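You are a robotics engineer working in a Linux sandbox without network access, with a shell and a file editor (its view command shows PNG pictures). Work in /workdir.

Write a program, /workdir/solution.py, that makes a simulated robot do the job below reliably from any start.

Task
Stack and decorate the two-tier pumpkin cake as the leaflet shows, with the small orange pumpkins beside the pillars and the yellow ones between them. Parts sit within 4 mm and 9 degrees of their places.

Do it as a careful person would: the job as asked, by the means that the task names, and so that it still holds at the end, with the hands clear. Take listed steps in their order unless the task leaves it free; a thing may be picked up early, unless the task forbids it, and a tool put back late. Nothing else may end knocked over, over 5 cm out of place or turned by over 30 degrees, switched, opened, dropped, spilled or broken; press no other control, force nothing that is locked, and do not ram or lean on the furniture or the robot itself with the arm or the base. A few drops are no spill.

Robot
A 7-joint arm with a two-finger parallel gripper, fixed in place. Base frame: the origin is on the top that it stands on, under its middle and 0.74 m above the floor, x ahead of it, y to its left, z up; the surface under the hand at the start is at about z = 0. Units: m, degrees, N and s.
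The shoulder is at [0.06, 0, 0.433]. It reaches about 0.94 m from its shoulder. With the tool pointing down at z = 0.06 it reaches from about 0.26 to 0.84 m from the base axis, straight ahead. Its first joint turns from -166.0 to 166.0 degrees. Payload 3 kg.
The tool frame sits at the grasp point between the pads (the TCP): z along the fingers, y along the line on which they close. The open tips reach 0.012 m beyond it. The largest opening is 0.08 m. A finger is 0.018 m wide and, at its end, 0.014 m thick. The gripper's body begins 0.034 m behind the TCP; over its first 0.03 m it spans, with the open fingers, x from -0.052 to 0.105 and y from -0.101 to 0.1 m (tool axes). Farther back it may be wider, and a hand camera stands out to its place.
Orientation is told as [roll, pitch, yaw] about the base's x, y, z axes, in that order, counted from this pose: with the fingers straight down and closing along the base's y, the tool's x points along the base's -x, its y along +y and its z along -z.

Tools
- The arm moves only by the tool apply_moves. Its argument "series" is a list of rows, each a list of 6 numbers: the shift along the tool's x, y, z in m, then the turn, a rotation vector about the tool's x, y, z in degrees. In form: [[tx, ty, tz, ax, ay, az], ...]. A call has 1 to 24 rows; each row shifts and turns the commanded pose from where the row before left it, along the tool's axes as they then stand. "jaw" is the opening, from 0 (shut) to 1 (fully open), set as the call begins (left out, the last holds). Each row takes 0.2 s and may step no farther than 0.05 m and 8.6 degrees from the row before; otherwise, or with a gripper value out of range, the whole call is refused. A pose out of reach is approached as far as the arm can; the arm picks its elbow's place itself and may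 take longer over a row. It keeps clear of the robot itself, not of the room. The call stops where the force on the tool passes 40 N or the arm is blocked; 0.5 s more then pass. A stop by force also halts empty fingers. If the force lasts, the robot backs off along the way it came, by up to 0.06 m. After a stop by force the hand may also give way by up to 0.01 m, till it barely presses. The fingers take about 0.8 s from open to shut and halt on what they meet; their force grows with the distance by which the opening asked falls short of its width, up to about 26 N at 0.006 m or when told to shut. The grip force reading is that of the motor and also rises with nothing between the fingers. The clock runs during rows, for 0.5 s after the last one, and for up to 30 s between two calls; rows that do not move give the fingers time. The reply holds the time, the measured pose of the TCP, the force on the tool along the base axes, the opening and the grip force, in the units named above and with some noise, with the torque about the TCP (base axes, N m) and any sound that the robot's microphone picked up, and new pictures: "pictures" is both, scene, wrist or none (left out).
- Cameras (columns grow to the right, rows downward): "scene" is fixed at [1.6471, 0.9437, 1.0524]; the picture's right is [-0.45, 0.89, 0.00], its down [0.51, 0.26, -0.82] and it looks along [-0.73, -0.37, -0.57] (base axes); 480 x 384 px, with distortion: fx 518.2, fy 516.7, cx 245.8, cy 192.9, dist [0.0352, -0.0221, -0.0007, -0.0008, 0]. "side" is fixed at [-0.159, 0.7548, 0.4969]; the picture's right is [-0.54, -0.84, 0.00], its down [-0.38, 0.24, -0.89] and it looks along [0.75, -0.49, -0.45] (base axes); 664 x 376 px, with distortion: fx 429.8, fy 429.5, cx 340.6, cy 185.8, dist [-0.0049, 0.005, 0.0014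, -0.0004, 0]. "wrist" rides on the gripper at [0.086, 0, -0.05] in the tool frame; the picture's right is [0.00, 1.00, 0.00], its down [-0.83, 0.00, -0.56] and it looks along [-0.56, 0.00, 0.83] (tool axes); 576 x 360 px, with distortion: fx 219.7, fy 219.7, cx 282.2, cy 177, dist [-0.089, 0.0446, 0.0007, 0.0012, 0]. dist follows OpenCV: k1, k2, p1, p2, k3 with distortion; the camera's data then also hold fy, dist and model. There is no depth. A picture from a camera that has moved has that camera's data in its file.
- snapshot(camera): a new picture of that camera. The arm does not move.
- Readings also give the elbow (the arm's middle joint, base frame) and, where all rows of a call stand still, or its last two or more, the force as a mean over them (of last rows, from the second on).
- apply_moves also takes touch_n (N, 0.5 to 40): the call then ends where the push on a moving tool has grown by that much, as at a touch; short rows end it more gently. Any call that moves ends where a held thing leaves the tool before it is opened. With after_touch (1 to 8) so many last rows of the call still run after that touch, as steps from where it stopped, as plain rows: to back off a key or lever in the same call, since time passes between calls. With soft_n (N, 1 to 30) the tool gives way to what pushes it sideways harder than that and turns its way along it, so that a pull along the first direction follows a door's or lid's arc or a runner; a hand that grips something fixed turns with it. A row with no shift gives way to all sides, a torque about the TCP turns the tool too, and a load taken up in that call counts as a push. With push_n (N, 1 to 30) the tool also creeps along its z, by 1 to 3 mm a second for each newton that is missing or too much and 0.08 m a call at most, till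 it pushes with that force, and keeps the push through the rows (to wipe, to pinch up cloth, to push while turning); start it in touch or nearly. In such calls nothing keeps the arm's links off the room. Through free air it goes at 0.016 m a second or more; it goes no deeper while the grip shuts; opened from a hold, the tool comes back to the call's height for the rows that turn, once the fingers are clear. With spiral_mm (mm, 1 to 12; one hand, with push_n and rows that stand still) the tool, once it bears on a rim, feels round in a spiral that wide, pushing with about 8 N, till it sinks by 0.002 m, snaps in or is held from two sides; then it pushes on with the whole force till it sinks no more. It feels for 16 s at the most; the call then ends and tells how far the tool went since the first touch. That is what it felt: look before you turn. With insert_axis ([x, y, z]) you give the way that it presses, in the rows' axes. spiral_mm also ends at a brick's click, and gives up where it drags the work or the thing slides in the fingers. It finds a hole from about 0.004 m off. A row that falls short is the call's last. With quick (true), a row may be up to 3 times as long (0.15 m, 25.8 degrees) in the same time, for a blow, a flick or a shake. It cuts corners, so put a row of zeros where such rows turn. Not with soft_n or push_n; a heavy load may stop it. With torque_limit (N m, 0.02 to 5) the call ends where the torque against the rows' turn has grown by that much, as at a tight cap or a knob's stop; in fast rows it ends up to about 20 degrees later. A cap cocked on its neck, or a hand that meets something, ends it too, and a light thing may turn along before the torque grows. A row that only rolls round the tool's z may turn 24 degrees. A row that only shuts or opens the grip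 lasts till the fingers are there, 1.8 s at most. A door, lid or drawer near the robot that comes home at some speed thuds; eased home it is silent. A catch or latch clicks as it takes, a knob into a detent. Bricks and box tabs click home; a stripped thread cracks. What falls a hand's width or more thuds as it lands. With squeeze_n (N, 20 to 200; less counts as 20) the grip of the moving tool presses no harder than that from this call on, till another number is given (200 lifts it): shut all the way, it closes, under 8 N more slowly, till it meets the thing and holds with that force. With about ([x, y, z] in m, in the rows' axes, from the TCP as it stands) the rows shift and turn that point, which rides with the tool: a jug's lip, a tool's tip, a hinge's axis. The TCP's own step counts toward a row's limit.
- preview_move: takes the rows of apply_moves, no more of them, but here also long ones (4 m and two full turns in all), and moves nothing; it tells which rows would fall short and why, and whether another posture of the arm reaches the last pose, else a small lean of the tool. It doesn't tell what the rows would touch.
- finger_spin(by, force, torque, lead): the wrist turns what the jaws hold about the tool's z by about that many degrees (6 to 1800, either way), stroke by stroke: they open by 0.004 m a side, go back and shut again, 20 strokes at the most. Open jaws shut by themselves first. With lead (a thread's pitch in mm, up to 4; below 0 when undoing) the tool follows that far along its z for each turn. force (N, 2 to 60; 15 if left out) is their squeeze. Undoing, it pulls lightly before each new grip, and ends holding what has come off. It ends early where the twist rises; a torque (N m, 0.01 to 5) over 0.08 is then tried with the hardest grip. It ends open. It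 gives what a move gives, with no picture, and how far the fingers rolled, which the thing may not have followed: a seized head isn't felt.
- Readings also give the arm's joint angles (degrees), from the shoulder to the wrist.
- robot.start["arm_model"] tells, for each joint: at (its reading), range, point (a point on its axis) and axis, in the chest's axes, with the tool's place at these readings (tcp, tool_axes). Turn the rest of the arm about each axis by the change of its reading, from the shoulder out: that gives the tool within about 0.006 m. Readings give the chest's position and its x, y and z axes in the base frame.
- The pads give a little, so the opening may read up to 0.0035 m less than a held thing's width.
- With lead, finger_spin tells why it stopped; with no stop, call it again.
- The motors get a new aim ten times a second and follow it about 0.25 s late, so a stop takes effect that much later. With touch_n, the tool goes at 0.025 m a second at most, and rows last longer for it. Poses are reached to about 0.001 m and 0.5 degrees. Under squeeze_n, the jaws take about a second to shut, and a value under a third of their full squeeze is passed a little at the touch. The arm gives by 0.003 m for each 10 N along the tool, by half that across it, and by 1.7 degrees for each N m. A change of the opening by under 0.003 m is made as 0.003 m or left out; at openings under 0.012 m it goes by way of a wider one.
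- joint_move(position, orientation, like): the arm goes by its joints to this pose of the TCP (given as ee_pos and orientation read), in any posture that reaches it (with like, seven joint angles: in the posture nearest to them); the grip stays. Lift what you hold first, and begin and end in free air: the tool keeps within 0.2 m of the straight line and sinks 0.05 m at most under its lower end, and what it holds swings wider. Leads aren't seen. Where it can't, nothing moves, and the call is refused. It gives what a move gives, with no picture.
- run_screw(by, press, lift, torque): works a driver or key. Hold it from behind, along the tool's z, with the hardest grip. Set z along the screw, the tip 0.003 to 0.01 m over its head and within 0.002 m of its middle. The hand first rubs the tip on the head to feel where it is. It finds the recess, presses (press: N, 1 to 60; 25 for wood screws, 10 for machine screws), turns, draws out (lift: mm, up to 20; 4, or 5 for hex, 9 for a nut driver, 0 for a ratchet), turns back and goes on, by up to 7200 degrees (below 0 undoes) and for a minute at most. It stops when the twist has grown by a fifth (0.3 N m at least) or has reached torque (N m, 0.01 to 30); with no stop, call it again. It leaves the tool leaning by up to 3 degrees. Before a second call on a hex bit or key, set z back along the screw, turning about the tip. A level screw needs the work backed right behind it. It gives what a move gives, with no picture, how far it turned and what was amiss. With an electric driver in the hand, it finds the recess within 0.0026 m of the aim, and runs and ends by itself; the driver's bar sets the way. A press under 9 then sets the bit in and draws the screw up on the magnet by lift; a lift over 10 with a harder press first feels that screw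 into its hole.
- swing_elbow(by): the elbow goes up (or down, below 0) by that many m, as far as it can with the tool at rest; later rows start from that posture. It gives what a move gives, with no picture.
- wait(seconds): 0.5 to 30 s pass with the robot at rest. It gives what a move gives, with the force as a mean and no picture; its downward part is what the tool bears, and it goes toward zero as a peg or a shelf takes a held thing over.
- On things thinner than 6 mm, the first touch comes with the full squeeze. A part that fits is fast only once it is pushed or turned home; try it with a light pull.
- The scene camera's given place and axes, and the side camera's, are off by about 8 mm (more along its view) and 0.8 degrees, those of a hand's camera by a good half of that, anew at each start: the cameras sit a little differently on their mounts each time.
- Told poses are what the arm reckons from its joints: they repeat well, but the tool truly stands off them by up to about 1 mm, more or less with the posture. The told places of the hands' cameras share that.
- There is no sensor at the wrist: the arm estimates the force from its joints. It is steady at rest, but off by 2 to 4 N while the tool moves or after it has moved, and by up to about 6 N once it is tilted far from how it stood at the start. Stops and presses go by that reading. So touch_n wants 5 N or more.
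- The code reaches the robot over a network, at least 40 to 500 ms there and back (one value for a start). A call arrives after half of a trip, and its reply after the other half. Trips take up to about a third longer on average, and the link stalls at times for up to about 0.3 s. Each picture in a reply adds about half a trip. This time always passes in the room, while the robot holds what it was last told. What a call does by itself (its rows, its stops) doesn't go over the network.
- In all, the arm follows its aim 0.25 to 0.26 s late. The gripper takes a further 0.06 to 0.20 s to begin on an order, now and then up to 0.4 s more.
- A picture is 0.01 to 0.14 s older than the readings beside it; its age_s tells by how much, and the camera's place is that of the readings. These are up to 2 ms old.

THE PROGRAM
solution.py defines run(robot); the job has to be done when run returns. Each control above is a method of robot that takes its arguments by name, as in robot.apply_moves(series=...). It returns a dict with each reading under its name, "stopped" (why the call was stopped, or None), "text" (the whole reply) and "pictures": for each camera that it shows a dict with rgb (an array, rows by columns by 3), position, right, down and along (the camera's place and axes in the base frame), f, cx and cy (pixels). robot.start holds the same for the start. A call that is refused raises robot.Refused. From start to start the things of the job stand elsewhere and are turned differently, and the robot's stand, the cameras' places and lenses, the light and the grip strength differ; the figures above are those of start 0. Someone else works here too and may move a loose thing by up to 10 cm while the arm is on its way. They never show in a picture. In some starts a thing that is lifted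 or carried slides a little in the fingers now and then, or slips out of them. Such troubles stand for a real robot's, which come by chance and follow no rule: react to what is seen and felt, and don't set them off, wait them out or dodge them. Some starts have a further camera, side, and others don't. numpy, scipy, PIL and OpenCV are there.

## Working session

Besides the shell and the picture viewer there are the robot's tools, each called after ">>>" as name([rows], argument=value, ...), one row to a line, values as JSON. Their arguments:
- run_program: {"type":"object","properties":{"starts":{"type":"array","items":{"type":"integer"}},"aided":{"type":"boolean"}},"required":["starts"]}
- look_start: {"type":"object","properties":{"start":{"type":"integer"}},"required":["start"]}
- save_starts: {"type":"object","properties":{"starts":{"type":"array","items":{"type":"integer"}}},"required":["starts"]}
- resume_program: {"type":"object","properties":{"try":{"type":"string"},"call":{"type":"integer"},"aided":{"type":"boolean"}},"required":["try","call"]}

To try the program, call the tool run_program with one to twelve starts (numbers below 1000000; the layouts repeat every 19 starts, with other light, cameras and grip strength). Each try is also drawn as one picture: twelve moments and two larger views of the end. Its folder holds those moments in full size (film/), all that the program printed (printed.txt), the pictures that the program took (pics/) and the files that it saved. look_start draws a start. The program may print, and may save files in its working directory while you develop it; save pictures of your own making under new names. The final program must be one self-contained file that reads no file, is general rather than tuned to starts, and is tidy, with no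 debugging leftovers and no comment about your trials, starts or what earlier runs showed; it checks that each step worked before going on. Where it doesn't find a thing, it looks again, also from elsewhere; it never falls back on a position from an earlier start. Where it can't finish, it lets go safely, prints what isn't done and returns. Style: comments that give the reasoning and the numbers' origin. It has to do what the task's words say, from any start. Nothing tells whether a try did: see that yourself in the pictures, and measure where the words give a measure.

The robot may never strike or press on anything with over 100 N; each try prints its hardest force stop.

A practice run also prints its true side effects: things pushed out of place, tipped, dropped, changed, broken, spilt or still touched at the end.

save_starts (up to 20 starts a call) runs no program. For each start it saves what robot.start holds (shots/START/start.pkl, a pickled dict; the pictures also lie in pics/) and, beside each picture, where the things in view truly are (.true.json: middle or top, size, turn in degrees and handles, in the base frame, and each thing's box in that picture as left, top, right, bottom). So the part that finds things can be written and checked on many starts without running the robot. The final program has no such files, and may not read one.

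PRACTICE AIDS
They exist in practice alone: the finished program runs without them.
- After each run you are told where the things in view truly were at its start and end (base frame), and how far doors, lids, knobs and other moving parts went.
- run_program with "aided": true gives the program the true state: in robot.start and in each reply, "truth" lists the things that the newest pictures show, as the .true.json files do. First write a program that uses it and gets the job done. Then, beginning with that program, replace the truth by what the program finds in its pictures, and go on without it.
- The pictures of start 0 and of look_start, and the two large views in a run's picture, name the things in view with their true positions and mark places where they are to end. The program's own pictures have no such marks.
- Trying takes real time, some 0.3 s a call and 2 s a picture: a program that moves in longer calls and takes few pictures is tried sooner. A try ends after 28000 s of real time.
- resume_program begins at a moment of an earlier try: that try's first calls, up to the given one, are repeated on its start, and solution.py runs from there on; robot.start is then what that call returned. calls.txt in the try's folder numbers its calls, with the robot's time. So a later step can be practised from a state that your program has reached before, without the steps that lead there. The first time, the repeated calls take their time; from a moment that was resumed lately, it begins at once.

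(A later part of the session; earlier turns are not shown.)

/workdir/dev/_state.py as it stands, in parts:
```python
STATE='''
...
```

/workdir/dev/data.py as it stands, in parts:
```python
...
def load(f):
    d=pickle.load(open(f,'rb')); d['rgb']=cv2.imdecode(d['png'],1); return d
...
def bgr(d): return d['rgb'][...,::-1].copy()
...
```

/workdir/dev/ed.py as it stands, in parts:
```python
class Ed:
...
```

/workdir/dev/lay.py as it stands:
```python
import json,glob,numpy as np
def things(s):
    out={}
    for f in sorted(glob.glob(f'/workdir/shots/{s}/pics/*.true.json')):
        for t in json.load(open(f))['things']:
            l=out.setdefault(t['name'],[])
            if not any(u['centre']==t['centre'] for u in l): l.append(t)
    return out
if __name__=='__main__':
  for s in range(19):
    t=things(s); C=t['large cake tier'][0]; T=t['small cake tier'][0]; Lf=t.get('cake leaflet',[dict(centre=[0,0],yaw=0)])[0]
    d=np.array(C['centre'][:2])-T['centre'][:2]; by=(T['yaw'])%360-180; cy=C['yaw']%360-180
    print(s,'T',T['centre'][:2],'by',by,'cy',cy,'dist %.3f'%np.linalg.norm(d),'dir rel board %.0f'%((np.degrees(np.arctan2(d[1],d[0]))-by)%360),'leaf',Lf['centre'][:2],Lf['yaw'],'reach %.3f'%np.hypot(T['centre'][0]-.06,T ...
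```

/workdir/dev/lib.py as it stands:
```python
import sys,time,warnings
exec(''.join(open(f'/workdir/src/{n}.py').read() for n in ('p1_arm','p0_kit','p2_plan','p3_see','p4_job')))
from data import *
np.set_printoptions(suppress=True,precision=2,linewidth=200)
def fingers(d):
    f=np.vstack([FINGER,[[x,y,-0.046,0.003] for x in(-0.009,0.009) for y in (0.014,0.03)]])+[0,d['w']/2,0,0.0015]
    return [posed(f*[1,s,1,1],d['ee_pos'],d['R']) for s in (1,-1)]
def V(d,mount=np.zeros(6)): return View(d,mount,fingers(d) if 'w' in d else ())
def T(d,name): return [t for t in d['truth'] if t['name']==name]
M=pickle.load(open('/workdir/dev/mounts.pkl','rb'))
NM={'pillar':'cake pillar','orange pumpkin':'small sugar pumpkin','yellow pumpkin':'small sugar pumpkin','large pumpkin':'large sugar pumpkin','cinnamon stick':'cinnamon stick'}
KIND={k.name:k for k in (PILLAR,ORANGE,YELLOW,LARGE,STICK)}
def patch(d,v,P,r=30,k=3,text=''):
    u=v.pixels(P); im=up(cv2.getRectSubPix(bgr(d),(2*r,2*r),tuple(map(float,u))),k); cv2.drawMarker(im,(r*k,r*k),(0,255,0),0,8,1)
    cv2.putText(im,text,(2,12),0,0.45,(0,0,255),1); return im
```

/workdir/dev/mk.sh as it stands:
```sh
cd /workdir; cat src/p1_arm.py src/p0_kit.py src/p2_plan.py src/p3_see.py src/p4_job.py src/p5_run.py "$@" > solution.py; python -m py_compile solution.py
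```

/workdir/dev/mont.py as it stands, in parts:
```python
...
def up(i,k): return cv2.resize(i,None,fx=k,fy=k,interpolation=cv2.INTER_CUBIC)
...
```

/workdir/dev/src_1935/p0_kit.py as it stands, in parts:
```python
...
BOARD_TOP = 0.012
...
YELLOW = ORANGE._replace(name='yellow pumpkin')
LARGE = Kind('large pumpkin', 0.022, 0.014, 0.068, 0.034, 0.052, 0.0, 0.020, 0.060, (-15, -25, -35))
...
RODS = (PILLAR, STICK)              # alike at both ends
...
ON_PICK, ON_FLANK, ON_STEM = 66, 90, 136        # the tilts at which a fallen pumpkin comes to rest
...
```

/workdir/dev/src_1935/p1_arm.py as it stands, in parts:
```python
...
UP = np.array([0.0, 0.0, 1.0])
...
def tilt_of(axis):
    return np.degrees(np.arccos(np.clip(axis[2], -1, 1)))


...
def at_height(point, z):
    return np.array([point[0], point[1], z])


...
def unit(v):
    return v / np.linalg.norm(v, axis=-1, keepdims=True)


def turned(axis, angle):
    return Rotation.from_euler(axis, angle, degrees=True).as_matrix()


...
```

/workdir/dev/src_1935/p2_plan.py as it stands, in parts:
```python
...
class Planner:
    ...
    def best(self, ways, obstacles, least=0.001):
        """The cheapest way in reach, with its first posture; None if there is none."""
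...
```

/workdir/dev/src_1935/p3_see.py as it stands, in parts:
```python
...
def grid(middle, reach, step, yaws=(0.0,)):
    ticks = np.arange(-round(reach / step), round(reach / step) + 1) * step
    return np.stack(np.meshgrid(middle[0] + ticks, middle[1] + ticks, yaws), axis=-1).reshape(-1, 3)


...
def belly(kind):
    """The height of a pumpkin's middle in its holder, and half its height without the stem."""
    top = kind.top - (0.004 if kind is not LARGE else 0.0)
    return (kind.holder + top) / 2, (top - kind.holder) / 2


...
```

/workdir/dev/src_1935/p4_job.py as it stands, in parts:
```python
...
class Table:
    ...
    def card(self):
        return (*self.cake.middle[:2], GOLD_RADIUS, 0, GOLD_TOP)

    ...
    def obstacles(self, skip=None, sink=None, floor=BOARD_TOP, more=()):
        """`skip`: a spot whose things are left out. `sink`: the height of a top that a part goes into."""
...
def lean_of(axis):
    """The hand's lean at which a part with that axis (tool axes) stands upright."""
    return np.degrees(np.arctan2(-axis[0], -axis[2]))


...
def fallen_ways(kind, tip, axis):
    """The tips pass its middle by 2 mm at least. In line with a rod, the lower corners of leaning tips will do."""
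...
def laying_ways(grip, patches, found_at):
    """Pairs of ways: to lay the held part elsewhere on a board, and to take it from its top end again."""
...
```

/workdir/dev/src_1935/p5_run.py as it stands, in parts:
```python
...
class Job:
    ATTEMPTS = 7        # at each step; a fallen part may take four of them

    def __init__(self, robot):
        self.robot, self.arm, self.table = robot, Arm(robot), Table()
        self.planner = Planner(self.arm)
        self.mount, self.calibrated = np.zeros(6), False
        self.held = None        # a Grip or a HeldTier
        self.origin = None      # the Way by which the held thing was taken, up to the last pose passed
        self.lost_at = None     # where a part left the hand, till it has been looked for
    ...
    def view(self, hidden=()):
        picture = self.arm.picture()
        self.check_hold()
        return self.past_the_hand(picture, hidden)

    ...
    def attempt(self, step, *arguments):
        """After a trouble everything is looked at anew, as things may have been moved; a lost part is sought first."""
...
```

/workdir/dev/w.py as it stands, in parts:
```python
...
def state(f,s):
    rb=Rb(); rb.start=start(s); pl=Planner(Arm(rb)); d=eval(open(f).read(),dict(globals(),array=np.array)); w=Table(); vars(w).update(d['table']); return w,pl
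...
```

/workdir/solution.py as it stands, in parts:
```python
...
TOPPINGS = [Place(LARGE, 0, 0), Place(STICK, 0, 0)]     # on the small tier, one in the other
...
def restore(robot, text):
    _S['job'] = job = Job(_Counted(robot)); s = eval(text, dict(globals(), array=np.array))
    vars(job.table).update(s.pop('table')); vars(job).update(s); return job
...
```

```bash
cd /workdir; sed -n 359,434p src/p3_see.py; cat dev/data.py | head -50; cd dev; cat > t9.py <<'EOF'
from lib import *
import glob
ims=[]
for f in sorted(glob.glob('../runs/218_start298/s07[56]*')):
    d=pickle.load(open(f,'rb')); d['rgb']=cv2.imdecode(d['png'],1)
    print(d['held'],T(d,'large sugar pumpkin'))
    im=up(bgr(d)[100:360,130:440],2)
    ims.append(im)
cv2.imwrite('a.png',np.hstack(ims))
EOF
python3 t9.py
```

```text
        for point, normal in edges:
            if body is None or in_front or cv2.pointPolygonTest(body, view.pixels(point).tolist(), True) < -1.5:
                points.append(point)
                normals.append(normal)
        body = cv2.convexHull(pixels) if body is None else body
    return np.array(points), np.array(normals)


def part_frame(axis, side):
    across_it = unit(np.cross(side, axis))
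    return np.array([across_it, np.cross(axis, across_it), axis])


def clearest(views, kind, guesses, count):
    """Those of the guesses (lower end, axis) whose outlines lie on the most edges."""
    def clarity(view, tip, axis):
        edges = part_edges(view, kind, tip, part_frame(axis, view.axes[:, 0]))
        if not edges:
            return 0.0
        falls = steepness(view, None, view.pixels(edges[0]), edges[1], 1.0)[1]
        return np.tanh(np.nan_to_num(falls).max(axis=1) / 2).mean()

    return sorted(guesses, key=lambda guess: -sum(clarity(view, *guess) for view in views))[:count]


PartFit = namedtuple('PartFit', 'tip axis share')


def fit_part(views, kind, guess, side, pivot, spreads):
    """A part in any pose and before any ground, by its outlines; `share` is 0 if they aren't there.

    The guess (lower end, axis) may be off by two pixels, and by `spreads`: across, toward `side`,
    along its axis, and turned (rad) about the first two at `pivot` over its lower end.
    """
    tip, frame = guess[0], part_frame(guess[1], side)
    centre, edges = tip + pivot * frame[2], [part_edges(view, kind, tip, frame) for view in views]
    if not all(edges):
        return PartFit(*guess[:2], 0.0)
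    both, normals = SideBySide(views), np.vstack([normals for _, normals in edges])

    def moved(points, x):
        return centre + x[:3] @ frame + Rotation.from_rotvec(x[3:] @ frame[:2]).apply(points - centre)

    x, share = fit_edges(both, None, lambda x: (both.pixels([moved(points, x) for points, _ in edges]), normals),
                         spreads, 3.0)
    end, ahead = moved(np.array([tip, tip + frame[2]]), np.zeros(5) if x is None else x)
    return PartFit(end, ahead - end, share)


def first_edge(view, steps, rows, least):
    """The step at which the colour first changes sharply, by the share `least` from one row of points to the next."""
    pixels = view.pixels(np.array(rows))
    changes = [gaussian_filter1d(np.log(view.read(name, pixels)), 3, axis=0, order=1) for name in 'RGB']
    steep = np.linalg.norm(np.median(changes, axis=2), axis=0) / 3 ** 0.5
    return next((step for step, here, beyond in zip(steps, steep, steep[1:]) if here > max(least, beyond)), 0.0)


def pillar_ends(view, p, R, tip, axis, glaring):
    """A held pillar's tip and axis (tool axes), given those with which it was taken.

    Its shaft is smooth, so the first edges across it are its ends: the top tells the slide, the tip
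    the pitch. The limits are a third over what the shading alone comes to. The tip can be too faint
    against the icing, so an edge beyond it, or any in a glare, is only believed after a slide.
    """
    toward = unit(np.cross(np.cross(axis, (view.origin - p) @ R), axis))
    arc = np.array([np.cos(a) * toward + np.sin(a) * np.cross(axis, toward) for a in np.linspace(-0.5, 0.5, 11)])
    (tip_radius, _), _, (top_radius, length) = part_pieces(PILLAR)[0]
    slides, pitches = np.arange(0.032, -0.004, -0.0001), np.arange(-14, 14, 0.1)
    slide = first_edge(view, slides, [p + (tip + (length - s) * axis + top_radius * arc) @ R.T for s in slides], 0.011)
    slid = slide > 0.002
    tip = tip - slid * slide * axis
    pitch = first_edge(view, pitches, [p + (tip + tip_radius * arc) @ (R @ turned('y', a)).T for a in pitches], 0.004)
    turn = turned('y', pitch if slid or pitch < 2 and not glaring else 0.0)
    return turn @ tip, turn @ axis


import pickle,glob,cv2,numpy as np
from mont import *
def files(s,tag='*'): return sorted(glob.glob(f'/workdir/runs/06[56]_start{s}/s???_{tag}.pkl'))
def load(f):
    d=pickle.load(open(f,'rb')); d['rgb']=cv2.imdecode(d['png'],1); return d
def shots(s,tag='*'): return [load(f) for f in files(s,tag)]
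def start(s): return pickle.load(open(f'/workdir/shots/{s}/start.pkl','rb'))
def bgr(d): return d['rgb'][...,::-1].copy()
def rs(run,n):
    d=load(glob.glob(f'/workdir/runs/{run}/s{n:03d}_*.pkl')[0]); return d
def show(items,n=3,k=1):
    ims=[]
    for run,i in items:
        d=rs(run,i); im=up(bgr(d),k) if k!=1 else bgr(d); cv2.putText(im,f"{run} {i} {d['tag']}",(2,14),0,0.5,(0,0,255),1); ims.append(im)
    mont(ims,n)
('large pumpkin', array([0.03, 0.  , 0.02]), array([-0.74,  0.  , -0.67])) [{'name': 'large sugar pumpkin', 'centre': [0.464, 0.22, 0.25], 'size': [0.044, 0.044, 0.054], 'yaw': 57.0, 'tilt': 0, 'foot_top_z': [0.223, 0.277]}]
('large pumpkin', array([ 0.02, -0.  ,  0.03]), array([-0.63, -0.  , -0.78])) [{'name': 'large sugar pumpkin', 'centre': [0.464, 0.227, 0.255], 'size': [0.044, 0.044, 0.054], 'yaw': 57.0, 'tilt': 9, 'foot_top_z': [0.223, 0.287]}]
```

View /workdir/dev/a.png

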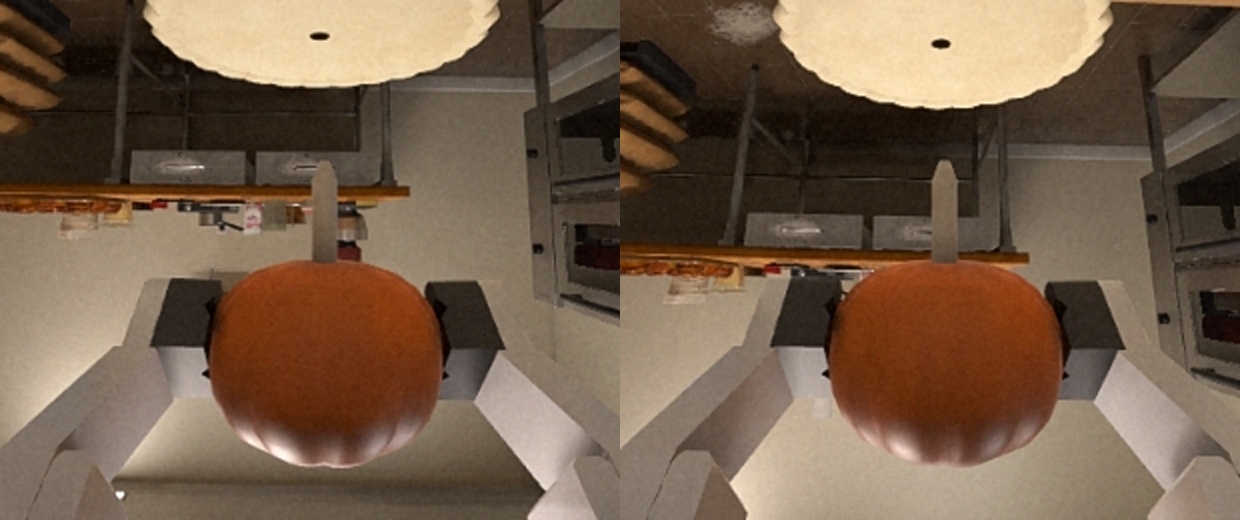

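```bash
cd /workdir; grep -h "find_fallen \(orange\|yellow\)" runs/*/log.txt | sed "s/.*'tilt', //" | awk '{print $2}' | sort -n | uniq -c | tr '\n' ' '; echo; python3 - <<'EOF'
import pickle,glob,collections,re
c=collections.Counter()
for f in glob.glob('runs/*/printed.txt'):
    pass
EOF
grep -n "ON_PICK\|ON_FLANK\|ON_STEM" src/*.py | cut -c1-170; cat dev/mkr.sh; cat dev/ed.py
```

```text
      2 0,      22 66,      11 90,      10 136,       6 180, 
src/p0_kit.py:35:ON_PICK, ON_FLANK, ON_STEM = 66, 90, 136        # the tilts at which a fallen pumpkin comes to rest
src/p3_see.py:488:        pivot, yaws, tilts = belly(kind)[0] - kind.foot, range(0, 360, 10), (20, 45, ON_PICK, ON_FLANK, ON_STEM, 175)
src/p4_job.py:153:    return 5 + np.clip((tilt - ON_PICK) / 8, 0, 3) + 3 * grip.axis[1] ** 2
src/p4_job.py:201:        return max(off, 3 * off - 30) + 2000 * drop + abs(lean) / 5 + 50 * (resting == ON_STEM)
src/p4_job.py:203:    choices = itertools.product(range(*LAYING_LEANS), (ON_FLANK,) if kind in RODS else (ON_PICK, ON_STEM))
src/p4_job.py:209:        again = leaning(azimuth_of(R @ grip.axis), -36 if resting == ON_STEM else -18)
# mkr.sh statefile script
cd /workdir; (echo "STATE='''"; cat $1; echo "'''.strip()") > dev/_state.py; sh dev/mk.sh dev/debug.py dev/_state.py $2
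class Ed:
    def __init__(s,n): s.p=f'/workdir/src/{n}.py'; s.s=open(s.p).read()
    def __call__(s,a,b):
        assert s.s.count(a)==1,(s.s.count(a),a)
        s.s=s.s.replace(a,b); open(s.p,'w').write(s.s)
    def between(s,a,b,new):
        i=s.s.index(a); j=s.s.index(b,i) if b else len(s.s); s.s=s.s[:i]+new+s.s[j:]; open(s.p,'w').write(s.s)
```

```bash
cd /workdir; cp -r src dev/src_1950; cd dev; cat w.py; grep -l "'tilt', 1[78][0-9], 180" ../runs/*/log.txt | tr '\n' ' '; python3 - <<'EOF'
from ed import *
e=Ed('p0_kit')
e("""ON_PICK, ON_FLANK, ON_STEM = 66, 90, 136        # the tilts at which a fallen pumpkin comes to rest""",
"""ON_PICK, ON_FLANK, ON_STEM = 66, 90, 136        # a fallen pumpkin rests within 11 degrees of these tilts, or upended""")
e=Ed('p4_job')
e("""    At the cake the hand can lean by 60 degrees and list by 10. Held otherwise, a pumpkin has to be
    laid down again, if possible on its pick, as only from there it can be taken well.
""","""    At the cake the hand can lean by 60 degrees and list by 10. Held otherwise, a pumpkin has to be
    laid down again: best on its pick, from where it can be taken well, else as nearly so as it goes.
""")
e("""    return 5 + np.clip((tilt - ON_PICK) / 8, 0, 3) + 3 * grip.axis[1] ** 2
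""","""    return 5 + np.interp(tilt, (ON_PICK, ON_FLANK, 180), (0, 3, 9)) + 3 * grip.axis[1] ** 2
""")
e("""        return max(off, 3 * off - 30) + 2000 * drop + abs(lean) / 5 + 50 * (resting == ON_STEM)
""","""        return max(off, 3 * off - 30) + 2000 * drop + abs(lean) / 5 + resting      # the more upright, the better
""")
e("""(ON_FLANK,) if kind in RODS else (ON_PICK, ON_STEM))""","""(ON_FLANK,) if kind in RODS else (ON_PICK, ON_FLANK, ON_STEM))""")
e("""-36 if resting == ON_STEM else -18)""","""-18 if kind in RODS or resting == ON_PICK else -36)""")
e=Ed('p3_see')
e("""    pitches = np.degrees(0.003 / (kind.top - kind.foot)) * np.arange(-4, 5)
""","""    side_on = abs(axis @ unit((view.origin - p) @ R - tip)) < 0.3       # then a pitch hardly shows at all
    pitches = np.degrees(0.003 / (kind.top - kind.foot)) * np.arange(-4, 5) if not side_on else [0.0]
""")
EOF
cat > t9.py <<'EOF'
from w import *
import sys
t,pl=state('../runs/218_start298/state486_add_part.txt',298%19)[:2] if 0 else (None,None)
EOF
```

```text
import sys; sys.path.insert(0,'/workdir/dev')
from lib import *
from lay import things
class Rb: pass
def world(s,done=True):
    t=things(s); rb=Rb(); rb.start=start(s); arm=Arm(rb); pl=Planner(arm); w=Table()
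    C=t.get('large cake tier',[dict(centre=[0.474,-0.184,0],yaw=135)])[0]; cy=C['yaw']-180
    w.cake=Disc(at_height(C['centre'],0),wrap(cy+30)); T=t['small cake tier'][0]; w.tier=at_height(T['centre'],0); w.board=Pose(w.tier,wrap(T['yaw']-90))
    for n,k in (('cake pillar',PILLAR),('small sugar pumpkin',ORANGE)): w.holders+=[(k,at_height(u['centre'],0)) for u in t[n]]
    for n,k in (('large sugar pumpkin',LARGE),('cinnamon stick',STICK)): w.waiting+=[(k,at_height(u['centre'],0)) for u in t[n]]
    w.filled=set(PLACES)
    L=t.get('cake leaflet',[dict(centre=w.cake.middle+0.28*heading(cy-90),yaw=cy+180)])[0]; yaw=L['yaw']+90
    w.leaflet=Pose(at_height(L['centre'],0)-0.101*heading(yaw),yaw)
    return w,pl
def state(f,s):
    rb=Rb(); rb.start=start(s); pl=Planner(Arm(rb)); d=eval(open(f).read(),dict(globals(),array=np.array)); w=Table(); vars(w).update(d['table']); return w,pl
def why(ob,balls):
    best=(9,)
    for i in range(len(ob.drums)):
        o=Obstacles(floor=-9); o.drums=ob.drums[i:i+1]; o.boxes=[]; g=o.gap(balls)
        if g<best[0]: best=(g,'r%.0f'%(ob.drums[i][2]*1e3),o)
    for i in range(len(ob.boxes)):
        o=Obstacles(floor=-9); o.boxes=ob.boxes[i:i+1]; g=o.gap(balls)
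        if g<best[0]: best=(g,'box',o)
    g=(balls[:,2]-balls[:,3]).min()-ob.floor
    return '%3.0f%-4s'%(best[0]*1e3,best[1])+'f%3.0f'%(g*1e3)
../runs/218_start298/log.txt 
```

```bash
cd /workdir/dev; cat > t9.py <<'EOF'
from w import *
t,pl=state('../runs/218_start298/state486_add_part.txt',298%19)
for kind,tilts,zs in ((LARGE,(180,147,84,55),(0.017,0.02,0.0215,0.02)),(YELLOW,(180,136,90,66),(0.013,0.0125,0.0125,0.012))):
  for tilt,z in zip(tilts,zs):
    out=[]
    for spot,yaw in (((0.677,0.157),20),((0.677,0.32),116),((0.145,0.28),124),((0.55,0.40),200)):
        axis=turned('yz',[tilt,yaw])@UP; ground=BOARD_TOP if spot[1]<0.39 else 0
        mid=np.array([*spot,ground+z]); tip=mid-(belly(kind)[0]-kind.foot)*axis
        near=grid(at_height(mid,0),0.06,0.006)
        flat=[t.card()]+([(*p[:2],0.0045,0,BOARD_TOP) for p in near] if ground else [])
        w=pl.best(fallen_ways(kind,tip,axis),t.obstacles(floor=0.0,more=flat),0.0)
        if w is None: out.append('None'); continue
        g=w.note; lay=next(laying_ways(g,t.patches,mid))[0]
        out.append('%4.0f/%.1f->%3.0f'%(lean_of(g.axis),g.axis[1],tilt_of(lay.poses[2][1]@g.axis)))
    print(kind.name[:6],tilt,*out,flush=True)
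EOF
time python3 t9.py
```

```text
large  180 -150/0.0->105 -156/0.0->111 -150/-0.0->105 -156/0.0->111
large  147 -117/0.1-> 72 -123/0.0-> 78 -117/-0.1-> 72  153/0.0->136
large  84  -60/-0.0-> 66  -60/0.0-> 66  -54/-0.2-> 66   90/0.0-> 66
large  55  -31/-0.0-> 55  -43/0.0-> 66  -25/-0.1-> 49   61/-0.1-> 66
yellow 180 -156/-0.0->111 -156/0.0->111 -150/-0.0->105 -156/0.0->111
yellow 136 -112/-0.0-> 67 -112/-0.0-> 67 -106/-0.1-> 66 -154/-0.0->109
yellow 90  -60/0.2-> 66   60/0.0-> 66  -60/-0.2-> 66 -108/-0.0-> 66
yellow 66  -42/-0.0-> 66  -60/-0.0-> 66  -36/-0.2-> 60   72/-0.0-> 66
real	1m2.634s
user	0m57.772s
sys	0m4.952s
```

```bash
cd /workdir; sed -i 's/    ATTEMPTS = 7        # at each step; a fallen part may take four of them/    ATTEMPTS = 9        # at each step; a part that falls upended may take four of them/' src/p5_run.py; cat > dev/e.py <<'EOF'
QUIET=False
def run(robot):
    job=restore(robot,STATE); job.doubted=[]
    job.lost_at=job.lost_at if job.lost_at is not None else job.arm.p
    for place in TOPPINGS: job.attempt(job.add_part,place)
EOF
sh dev/mkr.sh runs/218_start298/state441_add_part.txt dev/e.py; grep -c . solution.py; tail -c 600 runs/218_start298/state441_add_part.txt | head -c 50; grep -o "'lost_at'.*" runs/218_start298/state441_add_part.txt
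```

```text
2227
), array([[-0.4531539, -0.8660254, -0.2113091],
  'lost_at': array([0.22  , 0.2344, 0.0897]), 'strength': 39.4}
```

>>> resume_program(try="218_start298", call=441, aided=true)

```text
start 298: the program ran to its end; ended at 1026 s after 198 calls; force stops 0; side effects: none; picture: runs/219_start298/film.png
truly, at the start (base frame, m): cake pillar middle [0.664, 0.392, 0.07], turned 176.0 degrees; cake pillar middle [0.728, 0.387, 0.07], turned 176.0 degrees; cake pillar middle [0.793, 0.382, 0.07], turned 176.0 degrees; small sugar pumpkin middle [0.259, 0.391, 0.036], turned 175.0 degrees; small sugar pumpkin middle [0.194, 0.396, 0.036], turned 175.0 degrees; small sugar pumpkin middle [0.189, 0.331, 0.036], turned 175.0 degrees; small sugar pumpkin middle [0.253, 0.326, 0.036], turned 175.0 degrees; small sugar pumpkin middle [0.129, 0.402, 0.036], turned 175.0 degrees; small sugar pumpkin middle [0.124, 0.337, 0.036], turned 175.0 degrees; small cake tier middle [0.717, 0.237, 0.073], turned 176.0 degrees; large sugar pumpkin middle [0.221, 0.233, 0.041], turned 175.0 degrees; cinnamon stick middle [0.136, 0.24, 0.032], turned 175.0 degrees; cake leaflet middle [0.473, -0.028, 0.133], turned 180.0 degrees; large cake tier middle [0.465, 0.255, 0.039], turned -180.0 degrees; tier board middle [0.719, 0.272, 0.026], turned 176.0 degrees
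truly, at the end (base frame, m): cake pillar middle [0.504, 0.278, 0.07], turned -140.0 degrees; cake pillar middle [0.426, 0.278, 0.07], turned -94.0 degrees; cake pillar middle [0.465, 0.21, 0.07], turned -99.0 degrees; small sugar pumpkin middle [0.535, 0.295, 0.08], turned 106.0 degrees; small sugar pumpkin middle [0.465, 0.336, 0.08], turned -173.0 degrees; small sugar pumpkin middle [0.465, 0.174, 0.08], turned -4.0 degrees; small sugar pumpkin middle [0.395, 0.215, 0.08], turned 146.0 degrees; small sugar pumpkin middle [0.395, 0.296, 0.08], turned -109.0 degrees; small sugar pumpkin middle [0.535, 0.215, 0.08], turned 144.0 degrees; small cake tier middle [0.464, 0.256, 0.148], turned -60.0 degrees; large sugar pumpkin middle [0.465, 0.256, 0.188], turned -125.0 degrees; cinnamon stick middle [0.464, 0.256, 0.221], turned -179.0 degrees; large cake tier middle [0.465, 0.255, 0.039], turned -180.0 degrees; cake leaflet middle [0.473, -0.028, 0.133], turned 180.0 degrees; tier board middle [0.719, 0.272, 0.026], turned 176.0 degrees; decoration board middle [0.185, 0.287, 0.017], turned 175.0 degrees
TROUBLE pick_up the large pumpkin could not be taken the right way round
TROUBLE pick_up the large pumpkin could not be taken the right way round
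TROUBLE pick_up the large pumpkin could not be taken the right way round
```

```bash
cd /workdir; cut -c1-200 runs/219_start298/log.txt; python3 dev/t9.py >/dev/null 2>&1 & sleep 0; kill %1; cat > dev/t8.py <<'EOF'
import sys,re,numpy as np
from scipy.spatial.transform import Rotation
R0=np.diag([-1,1,-1.])
for l in open(sys.argv[1]):
    if 'jaw 0.0000' not in l and 'jaw 0.06' not in l and 'jaw 0.04' not in l: continue
    b=re.findall(r'\[([^\]]*)\]',l); p=np.array(eval(b[0])); o=eval(b[1])
    if p[2]>0.06: continue
    R=Rotation.from_euler('xyz',o,degrees=True).as_matrix()@R0
    a=np.degrees(np.arctan2(-R[1,0],-R[0,0])); 
    print(l.split()[0],l.split()[4],(p*1e3).round(),'lean',round(np.degrees(np.arctan2(-R[2,0],-R[2,2]))),'az',round(a))
EOF
python3 dev/t8.py runs/219_start298/all.txt | grep -v 0.047
```

```text
  683 c3 check_holders False 1
  707 c11 find_fallen large pumpkin (array([144.5, 279.6,  39.8]), 'err', array([ 0.5, -0.6, -0.8]), 'tilt', 178, 180, 'share', np.float64(0.95))
  762 c42 put_back 
  762 c42 TROUBLE in pick_up the large pumpkin could not be taken the right way round pic 4
  762 c42 back_off 
  762 c42 check_holders False 1
  781 c50 find_fallen large pumpkin (array([677.7, 314.3,  39.3]), 'err', array([ 0.3, -0.3, -0.3]), 'tilt', 147, 147, 'share', np.float64(0.95))
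  832 c79 put_back 
  832 c79 TROUBLE in pick_up the large pumpkin could not be taken the right way round pic 8
  835 c80 back_off 
  835 c80 check_holders False 1
  852 c88 find_fallen large pumpkin (array([246.3, 172.5,  32.5]), 'err', array([ 0.7, -1.5, -0.5]), 'tilt', 86, 84, 'share', np.float64(0.81))
  902 c117 put_back 
  902 c117 TROUBLE in pick_up the large pumpkin could not be taken the right way round pic 12
  902 c117 back_off 
  902 c117 check_holders False 1
  921 c125 find_fallen large pumpkin (array([650.8, 363.6,  28.8]), 'err', array([ 0.2, -0.6, -0.8]), 'tilt', 55, 55, 'share', np.float64(0.84))
  938 c134 pick_up 0.0434 12 [ 7.7 -5.  36.8]
  956 c144 come_over (array([-1.3, -0.6,  1.4]), 1) slid [-0.1 -0.3 -2.1] [0. 0. 0.]
  979 c161 set_in [ 1.1 -0.2] [0.161, 0.215] 0
  994 c170 pick cinnamon stick 0.0057 [ 73.  26.   3. 145.  -8.  49.  -0.]
 1002 c179 come_over (array([ 0.7, -0.6,  1. ]), 0) slid [0. 0. 0.] [0. 0. 0.]
 1026 c198 set_in [ 0.1 -0.2] [0.201, 0.241] 0
18 0.0000 [145. 281.  31.] lean 24 az -99
40 0.0600 [658. 349.  37.] lean -45 az 120
57 0.0000 [675. 320.  30.] lean 24 az -63
77 0.0600 [238. 170.  36.] lean -45 az -20
95 0.0000 [236. 177.  33.] lean -24 az -22
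115 0.0600 [658. 350.  35.] lean -44 az 120
132 0.0000 [655. 356.  35.] lean -42 az -70
168 0.0000 [135. 244.  44.] lean -40 az 84
```

```bash
cd /workdir; sed -i 's/a part that falls upended may take four of them/a pumpkin that falls upended may take five of them/' src/p5_run.py; echo "QUIET=False" > dev/e.py; sh dev/mk.sh dev/debug.py dev/e.py
```

```text
(no output)
```

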